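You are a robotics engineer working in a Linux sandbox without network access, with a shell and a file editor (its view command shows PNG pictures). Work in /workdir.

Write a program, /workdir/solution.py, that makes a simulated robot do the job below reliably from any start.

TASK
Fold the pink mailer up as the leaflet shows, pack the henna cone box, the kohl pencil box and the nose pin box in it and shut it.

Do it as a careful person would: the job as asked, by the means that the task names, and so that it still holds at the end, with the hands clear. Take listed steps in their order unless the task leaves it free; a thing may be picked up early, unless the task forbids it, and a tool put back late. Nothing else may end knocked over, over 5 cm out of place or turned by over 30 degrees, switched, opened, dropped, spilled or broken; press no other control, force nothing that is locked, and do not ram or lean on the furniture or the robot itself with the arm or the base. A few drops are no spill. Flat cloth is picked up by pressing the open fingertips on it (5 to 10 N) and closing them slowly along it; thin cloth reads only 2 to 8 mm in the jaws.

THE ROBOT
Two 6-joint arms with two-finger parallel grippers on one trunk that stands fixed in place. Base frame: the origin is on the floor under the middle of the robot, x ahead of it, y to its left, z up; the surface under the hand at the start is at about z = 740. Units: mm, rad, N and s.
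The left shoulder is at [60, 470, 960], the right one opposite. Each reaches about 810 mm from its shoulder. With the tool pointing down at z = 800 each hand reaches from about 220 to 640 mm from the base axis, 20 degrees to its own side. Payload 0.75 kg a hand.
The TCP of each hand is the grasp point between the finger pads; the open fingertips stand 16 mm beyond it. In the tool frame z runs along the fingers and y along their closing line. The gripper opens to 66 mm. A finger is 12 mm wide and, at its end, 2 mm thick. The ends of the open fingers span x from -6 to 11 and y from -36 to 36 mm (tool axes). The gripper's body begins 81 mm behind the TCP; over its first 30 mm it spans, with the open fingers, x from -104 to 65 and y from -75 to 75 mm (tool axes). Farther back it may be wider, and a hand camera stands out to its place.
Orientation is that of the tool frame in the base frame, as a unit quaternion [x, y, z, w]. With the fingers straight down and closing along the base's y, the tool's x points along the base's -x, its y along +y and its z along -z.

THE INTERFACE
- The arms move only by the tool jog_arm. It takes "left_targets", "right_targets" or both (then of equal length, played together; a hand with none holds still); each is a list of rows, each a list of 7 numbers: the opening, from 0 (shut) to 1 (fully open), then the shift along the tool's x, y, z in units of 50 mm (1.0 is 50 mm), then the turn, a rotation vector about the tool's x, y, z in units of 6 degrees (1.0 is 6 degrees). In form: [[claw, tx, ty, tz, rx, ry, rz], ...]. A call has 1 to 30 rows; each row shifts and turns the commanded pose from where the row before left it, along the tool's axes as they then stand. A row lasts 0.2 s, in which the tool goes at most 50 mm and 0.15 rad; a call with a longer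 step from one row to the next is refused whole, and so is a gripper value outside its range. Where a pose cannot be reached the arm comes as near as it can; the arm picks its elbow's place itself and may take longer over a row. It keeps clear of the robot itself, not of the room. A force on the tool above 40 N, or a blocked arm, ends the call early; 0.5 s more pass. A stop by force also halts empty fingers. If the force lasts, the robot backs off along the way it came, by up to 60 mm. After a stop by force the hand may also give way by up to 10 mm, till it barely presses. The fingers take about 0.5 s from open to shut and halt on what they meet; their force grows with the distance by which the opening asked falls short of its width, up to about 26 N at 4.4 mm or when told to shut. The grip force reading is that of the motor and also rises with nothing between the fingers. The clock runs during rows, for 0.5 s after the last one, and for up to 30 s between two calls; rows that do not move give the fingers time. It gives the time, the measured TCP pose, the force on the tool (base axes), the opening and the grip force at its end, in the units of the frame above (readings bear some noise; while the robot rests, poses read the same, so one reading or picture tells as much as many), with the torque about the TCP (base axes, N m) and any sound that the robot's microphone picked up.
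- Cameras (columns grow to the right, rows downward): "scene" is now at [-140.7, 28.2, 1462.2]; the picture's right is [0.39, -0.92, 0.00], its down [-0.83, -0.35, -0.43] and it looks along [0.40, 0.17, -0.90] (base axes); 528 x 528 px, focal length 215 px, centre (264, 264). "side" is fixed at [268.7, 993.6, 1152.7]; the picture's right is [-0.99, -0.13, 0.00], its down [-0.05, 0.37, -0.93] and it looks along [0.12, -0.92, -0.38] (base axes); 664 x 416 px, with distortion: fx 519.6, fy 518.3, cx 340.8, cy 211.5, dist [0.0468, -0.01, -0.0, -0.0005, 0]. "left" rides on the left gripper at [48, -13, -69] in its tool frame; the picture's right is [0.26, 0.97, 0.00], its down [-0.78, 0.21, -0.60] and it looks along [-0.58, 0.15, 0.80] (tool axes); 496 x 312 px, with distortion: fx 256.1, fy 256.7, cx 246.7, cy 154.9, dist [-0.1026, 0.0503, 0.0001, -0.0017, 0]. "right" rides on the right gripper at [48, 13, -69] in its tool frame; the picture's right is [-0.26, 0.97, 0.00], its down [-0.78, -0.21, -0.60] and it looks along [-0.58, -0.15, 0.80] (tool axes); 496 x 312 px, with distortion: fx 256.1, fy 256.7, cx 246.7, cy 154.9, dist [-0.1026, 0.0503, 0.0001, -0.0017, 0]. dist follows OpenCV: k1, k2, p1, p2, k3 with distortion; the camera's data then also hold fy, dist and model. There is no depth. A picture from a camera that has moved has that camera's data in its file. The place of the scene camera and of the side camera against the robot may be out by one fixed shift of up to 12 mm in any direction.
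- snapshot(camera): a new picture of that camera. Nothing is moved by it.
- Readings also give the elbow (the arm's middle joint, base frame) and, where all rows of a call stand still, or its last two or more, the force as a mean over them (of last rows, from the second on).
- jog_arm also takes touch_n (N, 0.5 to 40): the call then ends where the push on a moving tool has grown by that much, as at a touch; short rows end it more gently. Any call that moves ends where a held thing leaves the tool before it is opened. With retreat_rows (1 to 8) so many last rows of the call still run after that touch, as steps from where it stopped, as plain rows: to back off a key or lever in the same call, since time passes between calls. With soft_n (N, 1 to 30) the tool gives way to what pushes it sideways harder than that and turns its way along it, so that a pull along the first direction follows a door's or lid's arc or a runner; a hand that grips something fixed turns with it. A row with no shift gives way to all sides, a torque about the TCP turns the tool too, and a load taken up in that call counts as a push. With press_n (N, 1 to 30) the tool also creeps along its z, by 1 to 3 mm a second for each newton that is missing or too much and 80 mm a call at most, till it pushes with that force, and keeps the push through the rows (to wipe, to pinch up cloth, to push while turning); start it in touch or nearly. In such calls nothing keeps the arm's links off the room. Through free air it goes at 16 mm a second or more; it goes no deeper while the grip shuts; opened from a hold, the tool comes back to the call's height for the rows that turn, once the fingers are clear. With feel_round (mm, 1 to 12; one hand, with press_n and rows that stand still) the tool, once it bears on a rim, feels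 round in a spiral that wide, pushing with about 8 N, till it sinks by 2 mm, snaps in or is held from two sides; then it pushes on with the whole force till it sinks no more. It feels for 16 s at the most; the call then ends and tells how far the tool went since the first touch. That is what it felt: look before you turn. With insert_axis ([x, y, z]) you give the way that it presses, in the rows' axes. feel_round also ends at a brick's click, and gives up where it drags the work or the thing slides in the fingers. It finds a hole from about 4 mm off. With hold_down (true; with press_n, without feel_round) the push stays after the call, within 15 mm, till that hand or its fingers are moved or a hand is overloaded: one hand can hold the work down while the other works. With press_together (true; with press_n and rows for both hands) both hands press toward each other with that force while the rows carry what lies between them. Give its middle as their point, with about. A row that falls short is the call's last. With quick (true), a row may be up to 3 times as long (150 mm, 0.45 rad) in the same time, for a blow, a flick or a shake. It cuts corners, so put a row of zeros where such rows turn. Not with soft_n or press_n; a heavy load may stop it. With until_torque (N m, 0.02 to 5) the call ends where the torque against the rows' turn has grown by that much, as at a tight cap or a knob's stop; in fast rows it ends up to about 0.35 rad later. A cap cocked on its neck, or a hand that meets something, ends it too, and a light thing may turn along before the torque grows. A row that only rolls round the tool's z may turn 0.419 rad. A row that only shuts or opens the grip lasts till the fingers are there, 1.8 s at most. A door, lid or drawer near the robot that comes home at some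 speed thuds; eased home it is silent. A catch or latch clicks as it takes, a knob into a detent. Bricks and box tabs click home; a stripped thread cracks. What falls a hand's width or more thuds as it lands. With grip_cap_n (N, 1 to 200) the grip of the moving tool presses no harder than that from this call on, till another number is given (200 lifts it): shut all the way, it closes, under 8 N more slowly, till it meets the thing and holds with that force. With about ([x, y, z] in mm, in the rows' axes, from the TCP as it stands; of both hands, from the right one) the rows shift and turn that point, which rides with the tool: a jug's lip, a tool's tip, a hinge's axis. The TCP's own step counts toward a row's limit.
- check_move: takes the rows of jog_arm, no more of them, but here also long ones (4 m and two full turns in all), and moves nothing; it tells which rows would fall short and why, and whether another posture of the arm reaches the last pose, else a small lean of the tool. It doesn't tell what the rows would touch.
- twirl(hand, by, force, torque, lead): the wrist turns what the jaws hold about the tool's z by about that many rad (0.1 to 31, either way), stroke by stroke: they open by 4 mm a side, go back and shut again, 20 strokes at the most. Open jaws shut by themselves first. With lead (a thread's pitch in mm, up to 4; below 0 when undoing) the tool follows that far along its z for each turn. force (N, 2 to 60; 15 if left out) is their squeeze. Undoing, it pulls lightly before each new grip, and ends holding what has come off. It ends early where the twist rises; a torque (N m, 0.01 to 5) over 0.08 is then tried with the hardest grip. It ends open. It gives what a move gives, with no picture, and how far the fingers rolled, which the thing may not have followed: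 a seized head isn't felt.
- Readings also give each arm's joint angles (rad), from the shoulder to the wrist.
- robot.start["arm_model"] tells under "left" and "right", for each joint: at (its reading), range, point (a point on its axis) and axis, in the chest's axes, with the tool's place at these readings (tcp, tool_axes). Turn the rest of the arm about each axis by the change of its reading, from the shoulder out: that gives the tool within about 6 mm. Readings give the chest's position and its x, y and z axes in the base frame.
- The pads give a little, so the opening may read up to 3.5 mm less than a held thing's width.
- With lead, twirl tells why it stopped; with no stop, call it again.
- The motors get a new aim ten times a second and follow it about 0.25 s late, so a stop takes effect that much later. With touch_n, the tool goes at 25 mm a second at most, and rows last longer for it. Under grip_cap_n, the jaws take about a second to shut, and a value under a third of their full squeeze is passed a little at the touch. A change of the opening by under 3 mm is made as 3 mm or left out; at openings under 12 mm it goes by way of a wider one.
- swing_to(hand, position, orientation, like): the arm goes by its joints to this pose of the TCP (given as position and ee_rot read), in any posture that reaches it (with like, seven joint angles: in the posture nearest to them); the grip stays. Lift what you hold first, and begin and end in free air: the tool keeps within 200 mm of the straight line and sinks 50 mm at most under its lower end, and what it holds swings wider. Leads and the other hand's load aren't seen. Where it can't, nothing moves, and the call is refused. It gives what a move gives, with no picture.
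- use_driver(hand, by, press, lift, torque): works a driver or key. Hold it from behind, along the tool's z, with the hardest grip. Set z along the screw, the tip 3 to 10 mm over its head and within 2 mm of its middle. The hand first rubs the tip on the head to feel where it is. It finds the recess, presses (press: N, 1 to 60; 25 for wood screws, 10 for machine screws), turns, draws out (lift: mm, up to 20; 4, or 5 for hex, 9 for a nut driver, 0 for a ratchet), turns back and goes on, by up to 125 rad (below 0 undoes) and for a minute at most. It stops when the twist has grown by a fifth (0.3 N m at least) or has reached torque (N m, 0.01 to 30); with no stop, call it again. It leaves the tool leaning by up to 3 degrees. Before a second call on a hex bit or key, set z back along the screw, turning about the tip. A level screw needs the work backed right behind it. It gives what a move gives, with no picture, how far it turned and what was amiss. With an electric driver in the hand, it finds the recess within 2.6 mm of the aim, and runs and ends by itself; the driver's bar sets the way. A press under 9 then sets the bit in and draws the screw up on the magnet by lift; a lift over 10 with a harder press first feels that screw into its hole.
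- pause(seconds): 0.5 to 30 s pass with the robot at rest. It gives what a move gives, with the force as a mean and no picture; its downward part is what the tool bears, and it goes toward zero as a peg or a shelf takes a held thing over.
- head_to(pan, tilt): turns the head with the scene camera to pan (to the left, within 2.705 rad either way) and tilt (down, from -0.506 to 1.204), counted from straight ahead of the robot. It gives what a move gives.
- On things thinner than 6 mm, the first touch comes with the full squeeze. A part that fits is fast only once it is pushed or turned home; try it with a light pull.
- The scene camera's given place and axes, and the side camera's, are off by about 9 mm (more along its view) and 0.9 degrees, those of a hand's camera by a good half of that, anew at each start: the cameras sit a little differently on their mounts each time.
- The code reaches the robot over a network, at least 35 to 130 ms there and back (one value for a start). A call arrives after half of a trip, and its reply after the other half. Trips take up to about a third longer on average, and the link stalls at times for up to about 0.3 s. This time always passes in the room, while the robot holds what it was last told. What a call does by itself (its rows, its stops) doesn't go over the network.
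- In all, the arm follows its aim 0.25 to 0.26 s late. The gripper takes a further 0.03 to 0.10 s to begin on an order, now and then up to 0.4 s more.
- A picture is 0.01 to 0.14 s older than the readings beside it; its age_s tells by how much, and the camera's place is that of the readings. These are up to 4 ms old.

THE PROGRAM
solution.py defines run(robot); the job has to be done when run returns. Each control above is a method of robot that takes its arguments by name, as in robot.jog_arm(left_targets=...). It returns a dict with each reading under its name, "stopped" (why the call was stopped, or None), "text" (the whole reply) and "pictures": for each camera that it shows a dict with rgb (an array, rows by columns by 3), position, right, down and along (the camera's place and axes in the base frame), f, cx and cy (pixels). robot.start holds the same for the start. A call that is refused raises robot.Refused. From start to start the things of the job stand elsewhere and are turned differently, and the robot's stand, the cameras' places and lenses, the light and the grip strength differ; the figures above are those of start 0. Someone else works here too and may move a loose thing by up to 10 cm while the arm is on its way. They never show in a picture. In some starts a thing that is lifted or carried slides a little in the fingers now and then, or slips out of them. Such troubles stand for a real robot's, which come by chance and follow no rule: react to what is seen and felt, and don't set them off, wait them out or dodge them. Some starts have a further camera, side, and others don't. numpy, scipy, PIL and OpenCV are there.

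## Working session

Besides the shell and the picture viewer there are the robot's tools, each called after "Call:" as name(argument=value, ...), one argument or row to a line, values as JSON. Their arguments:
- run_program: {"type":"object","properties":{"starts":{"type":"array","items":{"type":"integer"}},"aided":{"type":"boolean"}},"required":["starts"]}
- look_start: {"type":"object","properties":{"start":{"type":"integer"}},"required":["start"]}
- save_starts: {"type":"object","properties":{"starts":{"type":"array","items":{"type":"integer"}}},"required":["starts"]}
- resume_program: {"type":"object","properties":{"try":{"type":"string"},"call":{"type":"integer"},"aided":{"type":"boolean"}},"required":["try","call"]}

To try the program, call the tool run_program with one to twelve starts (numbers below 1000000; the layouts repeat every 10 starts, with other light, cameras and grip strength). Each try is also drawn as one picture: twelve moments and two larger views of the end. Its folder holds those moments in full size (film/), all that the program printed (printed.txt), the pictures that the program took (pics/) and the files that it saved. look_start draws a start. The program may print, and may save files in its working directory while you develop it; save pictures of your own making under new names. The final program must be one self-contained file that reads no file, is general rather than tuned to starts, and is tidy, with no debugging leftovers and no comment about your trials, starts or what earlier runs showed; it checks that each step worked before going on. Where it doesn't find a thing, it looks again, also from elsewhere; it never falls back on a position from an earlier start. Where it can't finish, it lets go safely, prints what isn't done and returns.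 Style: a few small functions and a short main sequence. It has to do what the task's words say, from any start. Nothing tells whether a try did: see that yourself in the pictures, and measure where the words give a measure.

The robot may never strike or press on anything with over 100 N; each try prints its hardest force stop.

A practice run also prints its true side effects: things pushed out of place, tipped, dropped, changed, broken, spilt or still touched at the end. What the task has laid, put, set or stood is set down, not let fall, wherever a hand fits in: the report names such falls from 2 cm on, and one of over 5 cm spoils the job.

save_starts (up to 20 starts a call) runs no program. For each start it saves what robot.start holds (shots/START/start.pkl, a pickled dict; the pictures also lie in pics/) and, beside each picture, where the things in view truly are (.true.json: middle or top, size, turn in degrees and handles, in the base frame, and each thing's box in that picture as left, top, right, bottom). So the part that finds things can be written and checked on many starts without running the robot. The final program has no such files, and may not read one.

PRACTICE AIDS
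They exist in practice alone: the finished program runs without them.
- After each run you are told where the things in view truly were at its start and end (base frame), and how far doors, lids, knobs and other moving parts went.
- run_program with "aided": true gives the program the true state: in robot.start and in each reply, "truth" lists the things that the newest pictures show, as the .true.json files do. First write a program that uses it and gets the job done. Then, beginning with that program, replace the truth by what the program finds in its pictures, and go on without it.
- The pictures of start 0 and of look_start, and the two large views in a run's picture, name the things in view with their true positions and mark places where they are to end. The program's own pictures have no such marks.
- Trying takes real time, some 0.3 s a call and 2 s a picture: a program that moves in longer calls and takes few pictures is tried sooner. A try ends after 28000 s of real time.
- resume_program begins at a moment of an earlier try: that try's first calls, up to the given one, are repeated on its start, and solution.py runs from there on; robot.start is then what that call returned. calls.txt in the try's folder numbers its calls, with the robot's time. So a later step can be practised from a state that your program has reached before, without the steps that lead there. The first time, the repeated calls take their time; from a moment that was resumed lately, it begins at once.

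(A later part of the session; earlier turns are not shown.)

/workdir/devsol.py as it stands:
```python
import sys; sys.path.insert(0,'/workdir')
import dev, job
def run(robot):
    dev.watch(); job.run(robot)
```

```bash
cd /workdir && ls && wc -l core.py boxes.py job.py dev.py devsol.py && cat job.py
```

```text
__pycache__
ba.pkl
ba.py
boxes.py
cal1.py
clear.py
core.py
core_065.py
core_070.py
dev.py
devsol.py
ev.py
ev2.py
ev3.py
exp1.py
fing.py
fing2.py
fing3.py
fitk.py
job.py
job_065.py
job_070.py
job_old4.py
job_old5.py
lay.py
lg.py
lib0.py
lo.sh
mk.py
montage.py
pics
rs.py
runs
shots
show.py
solution.py
start0
t1.py
t10.py
t11.py
t12.py
t13.py
t14.py
t15.py
t2.py
t3.py
t4.py
t5.py
t6.py
t7.py
t8.py
t9.py
v
vl.py
vw.py
  756 core.py
   50 boxes.py
  769 job.py
   82 dev.py
    4 devsol.py
 1661 total
from boxes import *


def lean(degrees, towards):
    """The way the fingers point when the hand leans by so much towards that compass direction."""
    return -turn((0, 0, 1), towards) @ turn((0, 1, 0), degrees)[:, 2]


def posed(p, tilt, towards, roll=0):
    """The hand leaning by tilt towards a compass direction; unrolled, its camera is on its lower side."""
    R = turn((0, 0, 1), towards) @ turn((0, 1, 0), tilt) @ np.diag([1, -1, -1]) @ turn((0, 0, 1), roll)
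    return frame(R, p)


def within_reach(arm, tip, rise=100):
    q = arm.solve(above(tip, rise), arm.zero, anew=True)
    return q is not None and abs(q[5]) < 2.6 and q[4] > 0.25 and arm.solve(tip, q) is not None


def look_at(rig, arm, place):
    """A close picture of this place, or None if it is too far."""
    towards = np.degrees(np.arctan2(*(arm.pivots[1] - place[:3, 3])[1::-1]))
    for tilt in (0, 10, -10, 20, -20, -30, -40):
        tip = posed(place[:3, 3], tilt, towards) @ frame(p=(50, 0, -170))
        if within_reach(arm, tip, 0):
            rig.grip({arm: JAW}, rows=1, grip_cap_n=200)
            park(rig, rig.other(arm))
            rig.swing({arm: tip})
            return rig.look(arm)


def guesses(rig, name):
    """Places where the box may be, each with an arm to look there: where it was left, then where it shows."""
    if name in rig.places:
        yield rig.places[name]
    for x, y in ((0, 0), (-30, 220), (110, -110)):
        rig.swing({arm: frame(p=(x, y * arm.side, 0)) @ parked(arm) for arm in rig.arms})
        found = [fit for arm in (None, *rig.arms) for fit in spot_box(rig.look(arm), name, TABLE, 30)]
        for _, place in sorted(found, key=lambda fit: fit[0]):
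            yield rig.left if place[1, 3] > 0 else rig.right, place


def find_box(rig, name):
    """The arm that is over the box, and the box's frame."""
    for arm, place in guesses(rig, name):
        for _ in range(3):
            picture = look_at(rig, arm, place)
            found = spot_box(picture, name, place[2, 3], 5.5) if picture else []
            if not found:
                break
            before, place = place, found[0][1]
            if apart(before, place)[0] < 30:
                rig.places[name] = arm, place
                rig.box(name, place)  # dbg
                return arm, place
    raise Failed(f'the {name} is not to be found')


def grasps(size, most):
    """Fingertip frames for taking a box across its width, in its own frame, the most upright first."""
    leans = itertools.product(range(-most, most + 1, 12), (0, -7, 7) if most > 36 else (0,))
    for along, across in sorted(leans, key=lambda t: abs(t[0]) + 4 * abs(t[1])):
        for yaw in (0, 180) + (90, 270) * (most > 36 and size[0] < JAW - 8):
            R = turn((0, 0, 1), yaw) @ turn((1, 0, 0), across) @ turn((0, 1, 0), along) @ hand((0, 0, 0))[:3, :3]
            yield frame(R, (4 * R[0, 2], 4 * R[1, 2], 4.5 + abs(along) / 16 + abs(across) / 3))


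def plan_shift(arm, size, box, places, most=48):
    """A grasp on the box and the first of the places to which it can take it."""
    for grasp in grasps(size, most):
        for place in places if within_reach(arm, box @ grasp) else ():
            if within_reach(arm, place @ grasp):
                return grasp, place


def take(rig, arm, name, box, grasp):
    """Lift the box; tells whether it is in the hand."""
    tip, size = box @ grasp, BOXES[name][0]
    rig.swing({arm: above(tip, 100)})
    rig.move({arm: [above(tip, 28)]}, pace=20, exact=True)
    if any(apart(box, now)[0] < 9 for _, now in spot_box(rig.look(arm), name, box[2, 3], 5.5)):
        rig.grip({arm: min(JAW, abs(grasp[:3, 1]) @ size + 24)}, rows=2)
        rig.move({arm: [tip]}, pace=6)
        rig.grip({arm: 0}, rows=3, grip_cap_n=7)
        rig.carrying = arm.gap > 10
        print('grip', arm.gap, grasp[:3, 2])  # dbg
    rig.move({arm: [above(tip, 100)]}, pace=15)
    rig.carrying = rig.carrying and arm.gap > 10
    return rig.carrying


def set_down(rig, arm, tip):
    if arm.gap < 10:
        raise Stopped('the box has slipped from the fingers')
    rig.move({arm: [above(tip, 10)]}, pace=10, exact=True)
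    rig.move({arm: [tip]}, pace=4, free=False)
    rig.carrying = False
    rig.grip({arm: min(JAW, arm.gap + 9)}, rows=3, grip_cap_n=200)
    rig.move({arm: [above(tip, 100)]}, pace=12)


def withdraw(rig, arm):
    """After a move that was cut short: lower what the hand holds till it touches, let go and rise."""
    if rig.carrying and arm.gap > arm.opening + 10:
        down = arm.tip()[2, :3] * (TABLE - arm.tip()[2, 3]) / 30
        rig.jog({arm: [[0, *down / 50, 0, 0, 0]] * 30}, touch_n=8)
        rig.recover({})
    rig.carrying = False
    rig.grip({arm: min(JAW, arm.gap + 12)}, rows=3, grip_cap_n=200)
    rig.move({arm: [above(arm.tip(), max(10, TABLE + 120 - arm.tip()[2, 3]))]}, pace=10, free=False)


@contextlib.contextmanager
def guarded(rig, arm):
    """Take a move that is cut short as a try that has failed."""
    try:
        yield
    except Stopped:
        print('STOP', traceback.format_exc(limit=4).replace('\n', ' ')[-420:])  # dbg
        withdraw(rig, arm)


def room(name, box, blank):
    """How far the box is from being in the way of the blank and of the hands that fold it."""
    hull = cv2.convexHull(np.float32(np.vstack([panel[3] for panel in PANELS.values()])))
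    points = carry(box, np.r_[corners(BOXES[name][0])[::2], [(0, 0, 0)]])
    gaps = [-cv2.pointPolygonTest(hull, p[:2], True) - 25 * t for t in np.linspace(0, 1, 5)
            for p in carry(np.linalg.inv(between(blank, HOME, t)), points)]
    return min(*gaps, abs(box[1, 3] - HOME[1, 3]) - 240)


def free_places(rig, arm, name, box):
    """Places on bare table and out of the mailer's way, on the arm's side; the nearest to the box first."""
    size, picture, found = BOXES[name][0], rig.pictures[0], []
    area = np.array(list(itertools.product(np.linspace(-0.5, 0.5, 15), np.linspace(-0.5, 0.5, 9), [0]))) * np.add(size, 50)
    bare = np.float32((picture.hsv[..., 1] < 0.25) & (picture.hsv[..., 2] > 0.5))
    places = [flat(x, y * arm.side, yaw) for x in range(270, 560, 15) for y in range(265, 540, 15) for yaw in (0, 90)]
    for place in sorted(places, key=lambda place: apart(place, box)[0]):
        if np.all(sample(bare, picture.pixels(carry(place, area))) > 0.5) and room(name, place, rig.base) > 30:
            found += [place, place @ flat(0, 0, 180, 0)]
    return found[:60]


def put_aside(rig, arm, name, box):
    plan = plan_shift(arm, BOXES[name][0], box, free_places(rig, arm, name, box))
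    if plan is None:
        raise Failed(f'the {name} cannot be put aside')
    grasp, place = plan
    if take(rig, arm, name, box, grasp):
        rig.swing({arm: above(place @ grasp, 100)})
        rig.places[name] = arm, place
        set_down(rig, arm, place @ grasp)


def clear_way(rig):
    """Put aside the boxes that lie on the blank or on its way to the place of work."""
    for name in BOXES:
        for _ in range(6):
            park(rig)
            blank = locate(rig)
            arm, box = find_box(rig, name)
            if room(name, box, blank) > 12:
                break
            with guarded(rig, arm):
                put_aside(rig, arm, name, box)
        else:
            raise Failed(f'the {name} is in the way')


def put_in(rig, arm, name, box, grasp, inside):
    if take(rig, arm, name, box, grasp):
        over = above(inside @ grasp, 100 - inside[2, 3])
        rig.swing({arm: rig.base @ frame(p=(-25, 235 * arm.side, 0)) @ over})
        rig.move({arm: [rig.base @ frame(p=(-10, 0, 0)) @ over]}, pace=20)
        rig.places[name] = arm, locate(rig) @ inside
        rig.move({arm: [above(rig.base @ over, -25)]}, pace=10, exact=True)
        set_down(rig, arm, rig.base @ inside @ grasp)


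def pack_box(rig, name, level, most):
    """Lay the box along the middle of the mailer at this level, with the hand leaning by most degrees or less."""
    size = BOXES[name][0]
    for _ in range(8):
        park(rig)
        mailer = locate(rig)
        arm, box = find_box(rig, name)
        if np.all(np.abs(carry(np.linalg.inv(mailer) @ box, corners(size))[:, :2]) < (46, 80)):
            return
        plan = plan_shift(arm, size, box, [mailer @ flat(0, 0, yaw, level) for yaw in (90, 270)], most)
        with guarded(rig, arm):
            if plan is None:
                put_aside(rig, arm, name, box)
            else:
                put_in(rig, arm, name, box, plan[0], np.linalg.inv(mailer) @ plan[1])
    raise Failed(f'the {name} is not in the mailer')


def pack(rig):
    level = CARD
    for name, most in zip(BOXES, (12, 24, 36)):
        pack_box(rig, name, level, most)
        level += BOXES[name][0][2]
    park(rig)


# ---------------------------------------------------------------- holding the mailer

def approach(rig, arm, spot, height):
    """Bring the hand over this spot of the mailer, wherever that lies by then; gives the spot's frame."""
    for _ in range(4):
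        before = rig.base
        rig.swing({arm: above(before @ spot, height)})
        if near(before, locate(rig), 12):
            return rig.base @ spot
    raise Failed('the mailer does not lie still')


def slide(rig, spots, force):
    """Take the mailer to the place of work under fingertips that press on these spots."""
    rig.move({arm: [arm.pressing(between(rig.base, HOME, t) @ spot, (0, 0, -force)) for t in np.linspace(0, 1, 10)]
              for arm, spot in spots.items()}, pace=8, free=False)
    for _ in range(2):
        lack = {arm: (HOME @ spot - arm.tip())[:3, 3] * (1, 1, 0) for arm, spot in spots.items()}
        rig.move({arm: [frame(p=lack[arm]) @ arm.tip(arm.goal)] for arm in spots}, pace=4, free=False)
    rig.base = HOME


def drag_spot(arm, blank):
    for tilt, u in itertools.product((15, 30, 42), (30, 83, -30, 185)):
        spot = posed((u, 122 * arm.side, 6), tilt, 100 * arm.side)
        if (blank @ spot)[0, 3] > 295 and within_reach(arm, blank @ spot, 60):
            return spot
    raise Failed('the mailer is out of reach')


def drag(rig, blank):
    """Slide the flat blank to the place of work with both hands."""
    spots = {arm: drag_spot(arm, blank) for arm in rig.arms}
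    rig.grip({arm: JAW for arm in spots}, rows=1)
    rig.swing({arm: above(blank @ spot, 60) for arm, spot in spots.items()})
    rig.move({arm: [above(blank @ spot, 6)] for arm, spot in spots.items()}, exact=True)
    if near(blank, locate(rig), 15):
        rig.move({arm: [arm.pressing(rig.base @ spot, (0, 0, -10))] for arm, spot in spots.items()}, pace=3, free=False)
        slide(rig, spots, 10)
        blank = HOME
    for height, pace in ((12, 5), (60, 30)):
        rig.move({arm: [above(blank @ spot, height)] for arm, spot in spots.items()}, pace, free=False)


def lay_out(rig):
    """Clear the blank, draw it to the place of work and calibrate there once more."""
    for _ in range(9):
        if not (rig.places and all(room(name, box, rig.base) > 0 for name, (_, box) in rig.places.items())):
            clear_way(rig)
        elif not near(rig.base, HOME, 9):
            drag(rig, rig.base)
        elif len(rig.surveys) == 1:
            survey(rig)
        else:
            return
        park(rig)
        locate(rig)
    raise Failed('the mailer could not be drawn to the place of work')


def pin(rig, arm, spot, force=24, height=110):
    """Hold the mailer down with the open fingertips on this spot."""
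    rig.grip({arm: JAW}, rows=1, grip_cap_n=200)
    for _ in range(4):
        arm.pinned = tip = approach(rig, arm, spot, height)
        rig.move({arm: [above(tip, 10)]}, exact=True)
        rig.move({arm: [above(tip, 4), arm.pressing(above(tip, 4), (0, 0, -force))]}, pace=3, free=False)
        if near(tip, locate(rig) @ spot, 15):
            if near(rig.base, HOME, 30):
                return
            slide(rig, {arm: above(spot, 4)}, 12)
            arm.pinned = HOME @ spot
        unpin(rig, arm)
    raise Failed('the mailer cannot be held down')


def unpin(rig, arm, height=110):
    rig.move({arm: [above(arm.pinned, 14)]}, pace=5, free=False)
    rig.move({arm: [above(arm.pinned, height)]})


def astride(s, v, w, tilt=0, gap=0, u=0, back=0):
    """The hand across a side wall, its inner fingertip v from the middle at the height w.

    It leans outwards by tilt and towards the robot by back; a gap below 0 places the outer fingertip."""
    tip = hand((u, s * v, w), lean(tilt, 90 * s)) @ frame(turn((0, -1, 0), back))
    return tip @ frame(p=(0, s * gap / 2, 0))


def hold_side(rig, arm):
    """Pinch a finished side wall and press it down on the table."""
    rig.grip({arm: 34}, rows=1, grip_cap_n=200)
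    tip = approach(rig, arm, astride(arm.side, 95, 36, u=-11, back=30), 70)
    rig.move({arm: [above(tip, 40), tip]}, pace=12)
    rig.grip({arm: 0}, rows=3)
    if arm.gap < 4:
        raise Failed('a side wall is not between the fingers')
    rig.bear(arm, (0, 0, -14))


def let_go(rig, arm, height=70):
    rig.bear(arm, (0, 0, 0))
    rig.grip({arm: 30}, rows=3, grip_cap_n=200)
    rig.move({arm: [above(arm.tip(), height)]}, pace=10)


# ---------------------------------------------------------------- front wall and ears

def stands(rig, wanted, slack=20):
    """Look whether the hinges stand at about the wanted angles."""
    rig.angles.update(wanted)
    locate(rig)
    return all([abs(measure(rig, hinge) - angle) < slack for hinge, angle in wanted.items()])


def achieve(rig, step, arm, wanted, slack=20):
    """Do the step with this arm, again if need be, till the hinges stand at about the wanted angles."""
    for _ in range(3):
        with guarded(rig, arm):
            step(rig, arm)
        if stands(rig, wanted, slack):
            return
    raise Failed(f"the {arm.name} hand could not {step.__name__.replace('_', ' ')}")


def set_crease(rig):
    """Card springs back less after it has been held bent for a while."""
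    rig.robot.pause(seconds=4)
    rig.peek('over')  # dbg


def by_finger(tip, side, gap=JAW):
    """The hand's frame that puts the finger on that side where the tip frame has the middle."""
    return tip @ frame(p=(0, -np.sign(tip[:3, 1] @ side) * gap / 2, 0))


def crease(u, v, towards):
    """A frame on a crease, with its y pointing out along the panel in that compass direction."""
    return flat(u, v, towards - 90, 0)


def polar(r, degrees, behind=0):
    """A place in a crease's frame, r along the raised panel and so far behind its middle."""
< truncated lines 412-489 >
...(start, 100)})
    rig.move({arm: [start, behind(-35)]})
    rig.move({arm: [behind(a) for a in range(-15, 80, 15)]}, pace=10, free=False)
    rig.push(arm, [behind(a) for a in (90, 105, 120, 130, 136, 140)])
    set_crease(rig)
    rig.move({arm: [behind(a) for a in (120, 100, 80, 60)] + [above(behind(50), 90)]}, pace=12, free=False)


def fold_back_ear(rig, arm):
    s = arm.side
    M = stand_up(rig, arm, crease(84, 94.9 * s, 90 * s), 52.8, -s, {('back ear', s): 84})
    fold_over(rig, arm, M, 40, -s, 154, 20)


def fold_front_and_ears(rig):
    pin(rig, rig.right, posed((50, -30, 3), 40, -80, 180), 26, 90)
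    achieve(rig, fold_front, rig.left, {'front': 80})
    unpin(rig, rig.right, 20)
    for arm in rig.arms:
        s, other = arm.side, rig.other(arm)
        pin(rig, other, posed((50, -45 * s, 3), 25, -60 * s, 180))
        achieve(rig, fold_front_ear, arm, {('front ear', s): 84}, 60)
        achieve(rig, fold_back_ear, arm, {('back ear', s): 87})
        park(rig, arm)
        unpin(rig, other)
    park(rig)


# ---------------------------------------------------------------- back wall and side walls

def straighten_front(rig, arm):
    def at(a):
        return rig.base @ posed(carry(folded('front', {'front': a}), (-104.5, 60, -1)), 25, 180)
    rig.grip({arm: 0}, rows=1)
    rig.swing({arm: above(at(60), 80)})
    rig.move({arm: [at(60)]})
    rig.push(arm, [at(a) for a in (75, 85, 93)], pace=5, settle=1)
    set_crease(rig)
    rig.move({arm: [at(65), above(at(60), 80)]}, pace=8, free=False)


def crease_side(rig, arm):
    """Lift a side wall by its free end, and bend it inwards at all its creases."""
    s = arm.side

    def at(outer, inner, tilt, x=42):
        angles = {('outer', s): outer, ('top', s): inner / 2, ('inner', s): inner / 2}
        _, v, w = carry(folded(('inner', s), angles), (0, s * (168 + x), -1))
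        return rig.base @ astride(s, s * v, w, tilt, -28)
    stand_up(rig, arm, crease(0, 164.5 * s, 90 * s), 65.7, -s, {('outer', s): 5, ('top', s): 18, ('inner', s): 68})
    held = [rig.base @ astride(s, 98.3 + 66 * np.cos(a), 30 + 66 * np.sin(a)) for a in np.radians(range(0, 91, 15))]
    rig.move({arm: held[:1]}, pace=5, free=False)
    rig.grip({arm: 0}, rows=3, grip_cap_n=12)
    rig.push(arm, held[1:], pace=6)
    rig.move({arm: [(at(90, 5, 3, 28), 28)]}, pace=4, free=False)
    rig.push(arm, [at(90, *k) for k in ((20, 10, 32), (40, 20, 37), (60, 30), (82, 40), (105, 30), (125, 20))], pace=6)
    set_crease(rig)
    rig.move({arm: [at(85, 110, 25), at(70, 95, 30), at(55, 80, 30), at(45, 70, 30)]}, pace=8, free=False)
    rig.move({arm: [above(arm.tip(arm.goal), 50)]})
    rig.angles['top', s] = 7


def take_back_ear(rig):
    """Grip the right back ear, as a handle for the back wall; gives the hand's frame for each angle of that wall."""
    arm = rig.right
    for _ in range(3):
        def at(a, base=rig.base):
            p = carry(folded('back', {'back': a}), (101, -94.9, 34))
            return base @ posed(p, np.interp(a, (66, 100), (3, 43)), 180, 180)
        rig.grip({arm: 40}, rows=1, grip_cap_n=200)
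        rig.swing({arm: above(at(0), 70)})
        rig.move({arm: [at(0)]}, pace=15)
        rig.grip({arm: 0}, rows=3, grip_cap_n=12)
        if arm.gap > 0.5:
            return at
        let_go(rig, arm)
        locate(rig)
    raise Failed('the back ear is not between the fingers')


def raise_back(rig):
    """Raise the back wall by its ear; the right hand keeps it up and holds the mailer down."""
    left, right = rig.arms
    pin(rig, left, posed((6, 25, 3), 15, 180, 180), height=120)
    at = take_back_ear(rig)
    rig.push(right, [at(a) for a in (10, 20, 30, 40, 50, 60, 66, 66)], pace=6, stride=3)
    rig.grip({right: 0}, rows=3, grip_cap_n=200)
    rig.move({right: [right.pressing(at(66), (0, 0, -14))]}, pace=3, free=False)
    unpin(rig, left, 75)
    rig.move({left: [frame(p=(0, 25, 140)) @ left.pinned]})
    park(rig, left)
    for angles in ((75, 83), (92,), (100,)):
        rig.move({right: [right.pressing(at(a), (0, 0, -14)) for a in angles]}, pace=5, free=False)
    rig.angles['lid'] = -1
    if not stands(rig, {'back': 88}):
        raise Failed('the back wall is not up')


def close_side(rig, arm):
    """Roll a side wall in over the ears, and keep it pinched."""
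    s, rig.clicked = arm.side, False
    keys = path([(147, 84, 212, 10), (111, 93, 176, 10), (70, 88, 132, 18), (58, 77, 104, 25), (57, 68, 100, 18),
                 (59, 52, 100, 8), (65, 39, 100, 2), (75, 33, 100, 0), (89, 31, 100, 0)], 2)

    def at(inner, w, outer, tilt):
        gap = min(JAW, (outer - inner) / np.cos(np.radians(tilt)))
        return rig.base @ astride(s, inner, w, tilt, gap, -11, 30), gap
    for _ in range(3):
        with guarded(rig, arm):
            rig.grip({arm: JAW}, rows=1, grip_cap_n=200)
            rig.swing({arm: above(at(*keys[0])[0], 45)})
            rig.move({arm: [at(*keys[0])]})
            rig.push(arm, [at(*key) for key in keys[1:]], pace=5, stride=1)
            rig.grip({arm: 0})
            rig.peek('closed')  # dbg
            if not 5 < arm.gap < 18:
                raise Stopped('the side wall is caught')
            return rig.angles.update({('outer', s): 90, ('top', s): 55, ('inner', s): 123,
                                      ('front ear', s): 90, ('back ear', s): 90})
        locate(rig)
    raise Failed(f'the {arm.name} side wall does not close')


def bend_lid_back(rig, arm):
    """Crease the lid backwards, out of the hands' way."""
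    def at(a):
        p = carry(folded('lid', {'back': 90, 'lid': -a}), (211.6, -45, CARD + 2))
        return rig.base @ posed(p, np.interp(a, (0, 80), (44, 25)), np.interp(a, (0, 80), (-165, -135)))
    rig.grip({arm: 0}, rows=1)
    rig.swing({arm: frame(p=(-15, 0, 0)) @ at(-12)})
    rig.move({arm: [at(a) for a in range(-10, 101, 10)]}, pace=12, free=False)
    set_crease(rig)
    rig.move({arm: [at(a) for a in range(90, 29, -10)]}, pace=15, free=False)


def press_top(rig, arm):
    """Press on the top of the side wall that the other hand pinches, with the shut fingers laid across it."""
    other, s = rig.other(arm), -arm.side

    def at(v, w):
        return rig.base @ posed((15, s * v, w), 65, -90 * s, -90 * s)
    rig.grip({arm: 0}, rows=1, grip_cap_n=200)
    rig.swing({arm: at(20, 150)})
    rig.move({arm: [at(60, 84), at(101, 80)]}, pace=10, exact=True)
    rig.move({arm: [at(101, 68)]}, pace=3, free=False)
    rig.grip({other: 0}, rows=2, grip_cap_n=10)
    rig.bear(other, (0, 0, -18))
    with contextlib.suppress(Stopped):
        for force in (20, 28, 34, 39, 43, 47, 50, 53, 56):
            rig.bear(arm, (0, 0, -force))
            if arm.force[2] > (31 if rig.clicked else 35):
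                break
    rig.peek(f'press{force} {rig.clicked}')  # dbg
    rig.move({arm: [at(101, 80)]}, pace=3, free=False)
    rig.move({arm: [at(20, 150)]})
    rig.grip({other: 0}, rows=2, grip_cap_n=200)


def latch_side(rig, arm):
    """Have the other hand press the side wall that this one pinches, till its tabs click into the base."""
    for _ in range(3):
        press_top(rig, rig.other(arm))
        rig.angles.update({('top', arm.side): 87, ('inner', arm.side): 93, 'front': 88})
        locate(rig)
        if rig.clicked:
            return
    raise Failed(f'the tabs of the {arm.name} side wall do not click')


def fold_walls(rig):
    left, right = rig.arms
    pin(rig, right, posed((40, -40, 3), 25, -60, 180))
    achieve(rig, crease_side, left, {('outer', 1): 48, ('inner', 1): 65}, 30)
    achieve(rig, straighten_front, left, {'front': 84})
    park(rig, left)
    unpin(rig, right)
    park(rig)
    rig.mark('prep')  # dbg
    raise_back(rig)
    close_side(rig, left)
    let_go(rig, right)
    locate(rig)
    achieve(rig, bend_lid_back, right, {'lid': -51})
    latch_side(rig, left)
    rig.mark('left')  # dbg
    achieve(rig, crease_side, right, {('outer', -1): 46, ('inner', -1): 61}, 30)
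    close_side(rig, right)
    let_go(rig, left)
    locate(rig)
    latch_side(rig, right)
    let_go(rig, right)
    park(rig)
    if not stands(rig, {('outer', 1): 90, ('outer', -1): 90, 'back': 90, 'front': 90}):
        raise Failed('the walls have sprung open')


# ---------------------------------------------------------------- the lid

def fold_wing(rig, arm):
    """Turn a wing of the lid up between loose fingers, then squeeze it over from the side."""
    s = arm.side
    lid = locate(rig) @ folded('lid', rig.fitted)

    def around(a, r=14):
        out = polar(1, a) - polar(0, a)
        return lid @ crease(176, 86.9 * s, 90 * s) @ hand(polar(r, a), -out - (0.6 * s, 0, 0), (-s, 0, 0))

    def across(y, z, tilt, gap):
        tip = by_finger(hand((0, y, z), lean(90 - tilt, 90), (-s, 0, 0)), (0, 0, 1), gap)
        return lid @ crease(186, 86.9 * s, 90 * s) @ tip, gap
    rig.grip({arm: 44}, rows=1, grip_cap_n=200)
    rig.swing({arm: above(around(0, 80), 70)})
    if rig.fitted['wing', s] < 30:
        rig.move({arm: [around(0, 80), around(0)]}, pace=15)
        rig.grip({arm: 8}, rows=3)
        rig.move({arm: [around(a) for a in range(15, 106, 15)]}, pace=8, free=False)
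        rig.robot.pause(seconds=2)
        rig.move({arm: [(around(a), 22) for a in (90, 70, 50)] + [around(50, 75)]}, pace=12, free=False)
    rig.move({arm: [(around(15, 90), 46), across(75, 25, 8, 46)]})
    for key in ((30, 25, 6, 46), (14, 33, 3, 48), (0, 37, 0, 48), (-16, 36, 0, 42), (-34, 33, 0, 35), (-56, 25, 0, 25)):
        rig.move({arm: [across(*key)]}, pace=6, free=False)
    set_crease(rig)
    rig.move({arm: [across(-56, 63.5, 0, JAW)]}, pace=6, free=False)
    rig.move({arm: [across(39, 63.5, 0, JAW), above(across(39, 63.5, 0, JAW)[0], 80)]}, pace=15)
    park(rig, arm)


def fold_wings(rig):
    for arm in rig.arms:
        hold_side(rig, rig.other(arm))
        rig.angles['lid'] = -46
        achieve(rig, fold_wing, arm, {('wing', arm.side): 89}, 12)
        let_go(rig, rig.other(arm))
        park(rig)


def behind_lid(rig, a):
    """The shut left hand behind the lid's edge, with the lid at the angle a."""
    p = carry(folded('lid', {'back': 90, 'lid': a}), (207.6, 62, np.interp(a, (0, 70), (-10, -4))))
    return rig.base @ posed(p, np.interp(a, (-20, 70), (78, 45)), 90)


def raise_lid(rig, arm):
    first = behind_lid(rig, -64)
    rig.grip({arm: 0}, rows=1)
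    rig.swing({arm: above(first, 60) @ frame(p=(0, 0, -70))})
    rig.move({arm: [first @ frame(p=(0, 0, -60)), first]}, pace=20)
    rig.move({arm: [behind_lid(rig, a) for a in (*range(-50, 1, 10), 5)]}, pace=10, free=False)
    rig.move({arm: [behind_lid(rig, -15), frame(p=(0, 60, 40)) @ behind_lid(rig, -15)]}, pace=15, free=False)


def crease_flap(rig, arm):
    """Bend the tuck flap between loose fingers, which reach over its free edge."""
    def around(lid, flap, skew=16, r=8):
        tip = hand((229.2 + r, -15, CARD / 2), turn((0, 0, 1), skew) @ (-1, 0, 0), (0, 1, 0))
        return rig.base @ folded('flap', {'back': 90, 'lid': lid, 'flap': flap}) @ tip
    keys = [around(*key) for key in path([(-8, 0, 35), (-12, 25, 22), (-20, 55, 16), (-32, 88, 16), (-45, 122, 16)], 2)]
    rig.grip({arm: 50}, rows=1)
    rig.swing({arm: keys[0] @ frame(p=(0, 0, -95))})
    rig.move({arm: keys[:1]}, pace=15)
    rig.grip({arm: 7}, rows=3)
    rig.push(arm, keys[1:], pace=8, stride=1)
    set_crease(rig)
    rig.move({arm: [around(-22, 102), around(0, 82), (around(0, 68), 28)]}, pace=10, free=False)
    rig.move({arm: [around(0, 68, r=68)]}, pace=12, free=False)
    rig.move({arm: [frame(p=(0, 130, 0)) @ around(0, 68, r=68)]})


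def lower_lid(rig, arm):
    """Crease the lid forwards, so that it rests half shut."""
    first = behind_lid(rig, -36)
    rig.grip({arm: 0}, rows=1)
    rig.swing({arm: first @ frame(p=(0, 0, -75))})
    rig.move({arm: [first]}, pace=20)
    rig.move({arm: [behind_lid(rig, a) for a in range(-30, 61, 10)]}, pace=10, free=False)
    rig.push(arm, [behind_lid(rig, a) for a in (66, 72)], pace=5, stride=1, settle=1)
    set_crease(rig)
    rig.move({arm: [behind_lid(rig, a) for a in range(60, 9, -10)]}, pace=15, free=False)
    rig.move({arm: [above(arm.tip(arm.goal), 25)]})


def tuck_flap(rig, arm):
    """With one finger on the lid, bend the flap under with the other, lead it behind the front wall and press the lid home."""
    def at(lid, flap=0):
        angles = {'back': 90, 'lid': lid, 'flap': flap}
        rear = carry(folded('lid', angles), (196.2, -25, -0.5))
        front = carry(folded('flap', angles), (262.2, -25, 0)) if flap else rear - (61, 0, 12)
        tip = hand((rear + front) / 2, np.cross((0, 1, 0), rear - front), (0, 1, 0)) @ frame(turn((0, -1, 0), 22))
        return rig.base @ tip @ frame(p=(0, 0, -1)), np.linalg.norm(rear - front)
    keys = [at(*key) for key in path([(37, 62), (42, 80), (45, 96), (46, 110), (54, 111), (62, 111), (71, 108)], 2)]
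    rig.grip({arm: keys[0][1]}, rows=1)
    rig.swing({arm: above(keys[0][0], 55)})
    rig.move({arm: keys[:1]}, pace=10)
    for k in range(1, len(keys), 2): rig.push(arm, keys[k:k + 2], pace=4, stride=1); rig.peek(f'flap{k}', names='lid flap')  # dbg
    keys = keys[:1]  # dbg
    rig.push(arm, keys[1:] + [at(a) for a in (72, 80, 86, 90, 92)], pace=4, stride=1)
    rig.bear(arm, (0, 0, -18))
    set_crease(rig)
    rig.move({arm: [at(80)]}, pace=5, free=False)
    rig.move({arm: [above(at(80)[0], 70)]})
    park(rig, arm)


def shut(rig):
    left, right = rig.arms
    pin(rig, right, posed((0, -94, 69), 71, -90), 28, 50)
    achieve(rig, raise_lid, left, {'lid': -16})
    rig.angles['lid'] = -12
    achieve(rig, crease_flap, left, {'flap': 66}, 25)
    achieve(rig, lower_lid, left, {'lid': 38})
    rig.mark('lid')  # dbg
    achieve(rig, tuck_flap, left, {'lid': 89, 'flap': 90}, 8)
    unpin(rig, right)
    park(rig)
    rig.robot.pause(seconds=3)
    if not stands(rig, {'lid': 89}, 8):
        raise Failed('the lid does not stay shut')


# ---------------------------------------------------------------- the job

STAGES = {'finding the mailer': get_ready,
          'laying it out': lay_out,
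          'folding the front wall and the ears': fold_front_and_ears,
          'folding the back and side walls': fold_walls,
          'folding the wings': fold_wings,
          'packing the boxes': pack,
          'shutting the lid': shut}


def run(robot):
    rig = Rig(robot)
    for k, stage in enumerate(STAGES.values()):
        try:
            stage(rig)
            rig.mark(stage.__name__)  # dbg
        except (Failed, robot.Refused) as trouble:
            print(f"Stopped: {trouble}. Not done: {', '.join(list(STAGES)[k:])}.")
            print(traceback.format_exc()[-900:]); rig.peek('failed')  # dbg
            for arm in rig.arms:
                with contextlib.suppress(Failed, robot.Refused):
                    withdraw(rig, arm)
            return
    print('The mailer is folded, packed and shut.')
```

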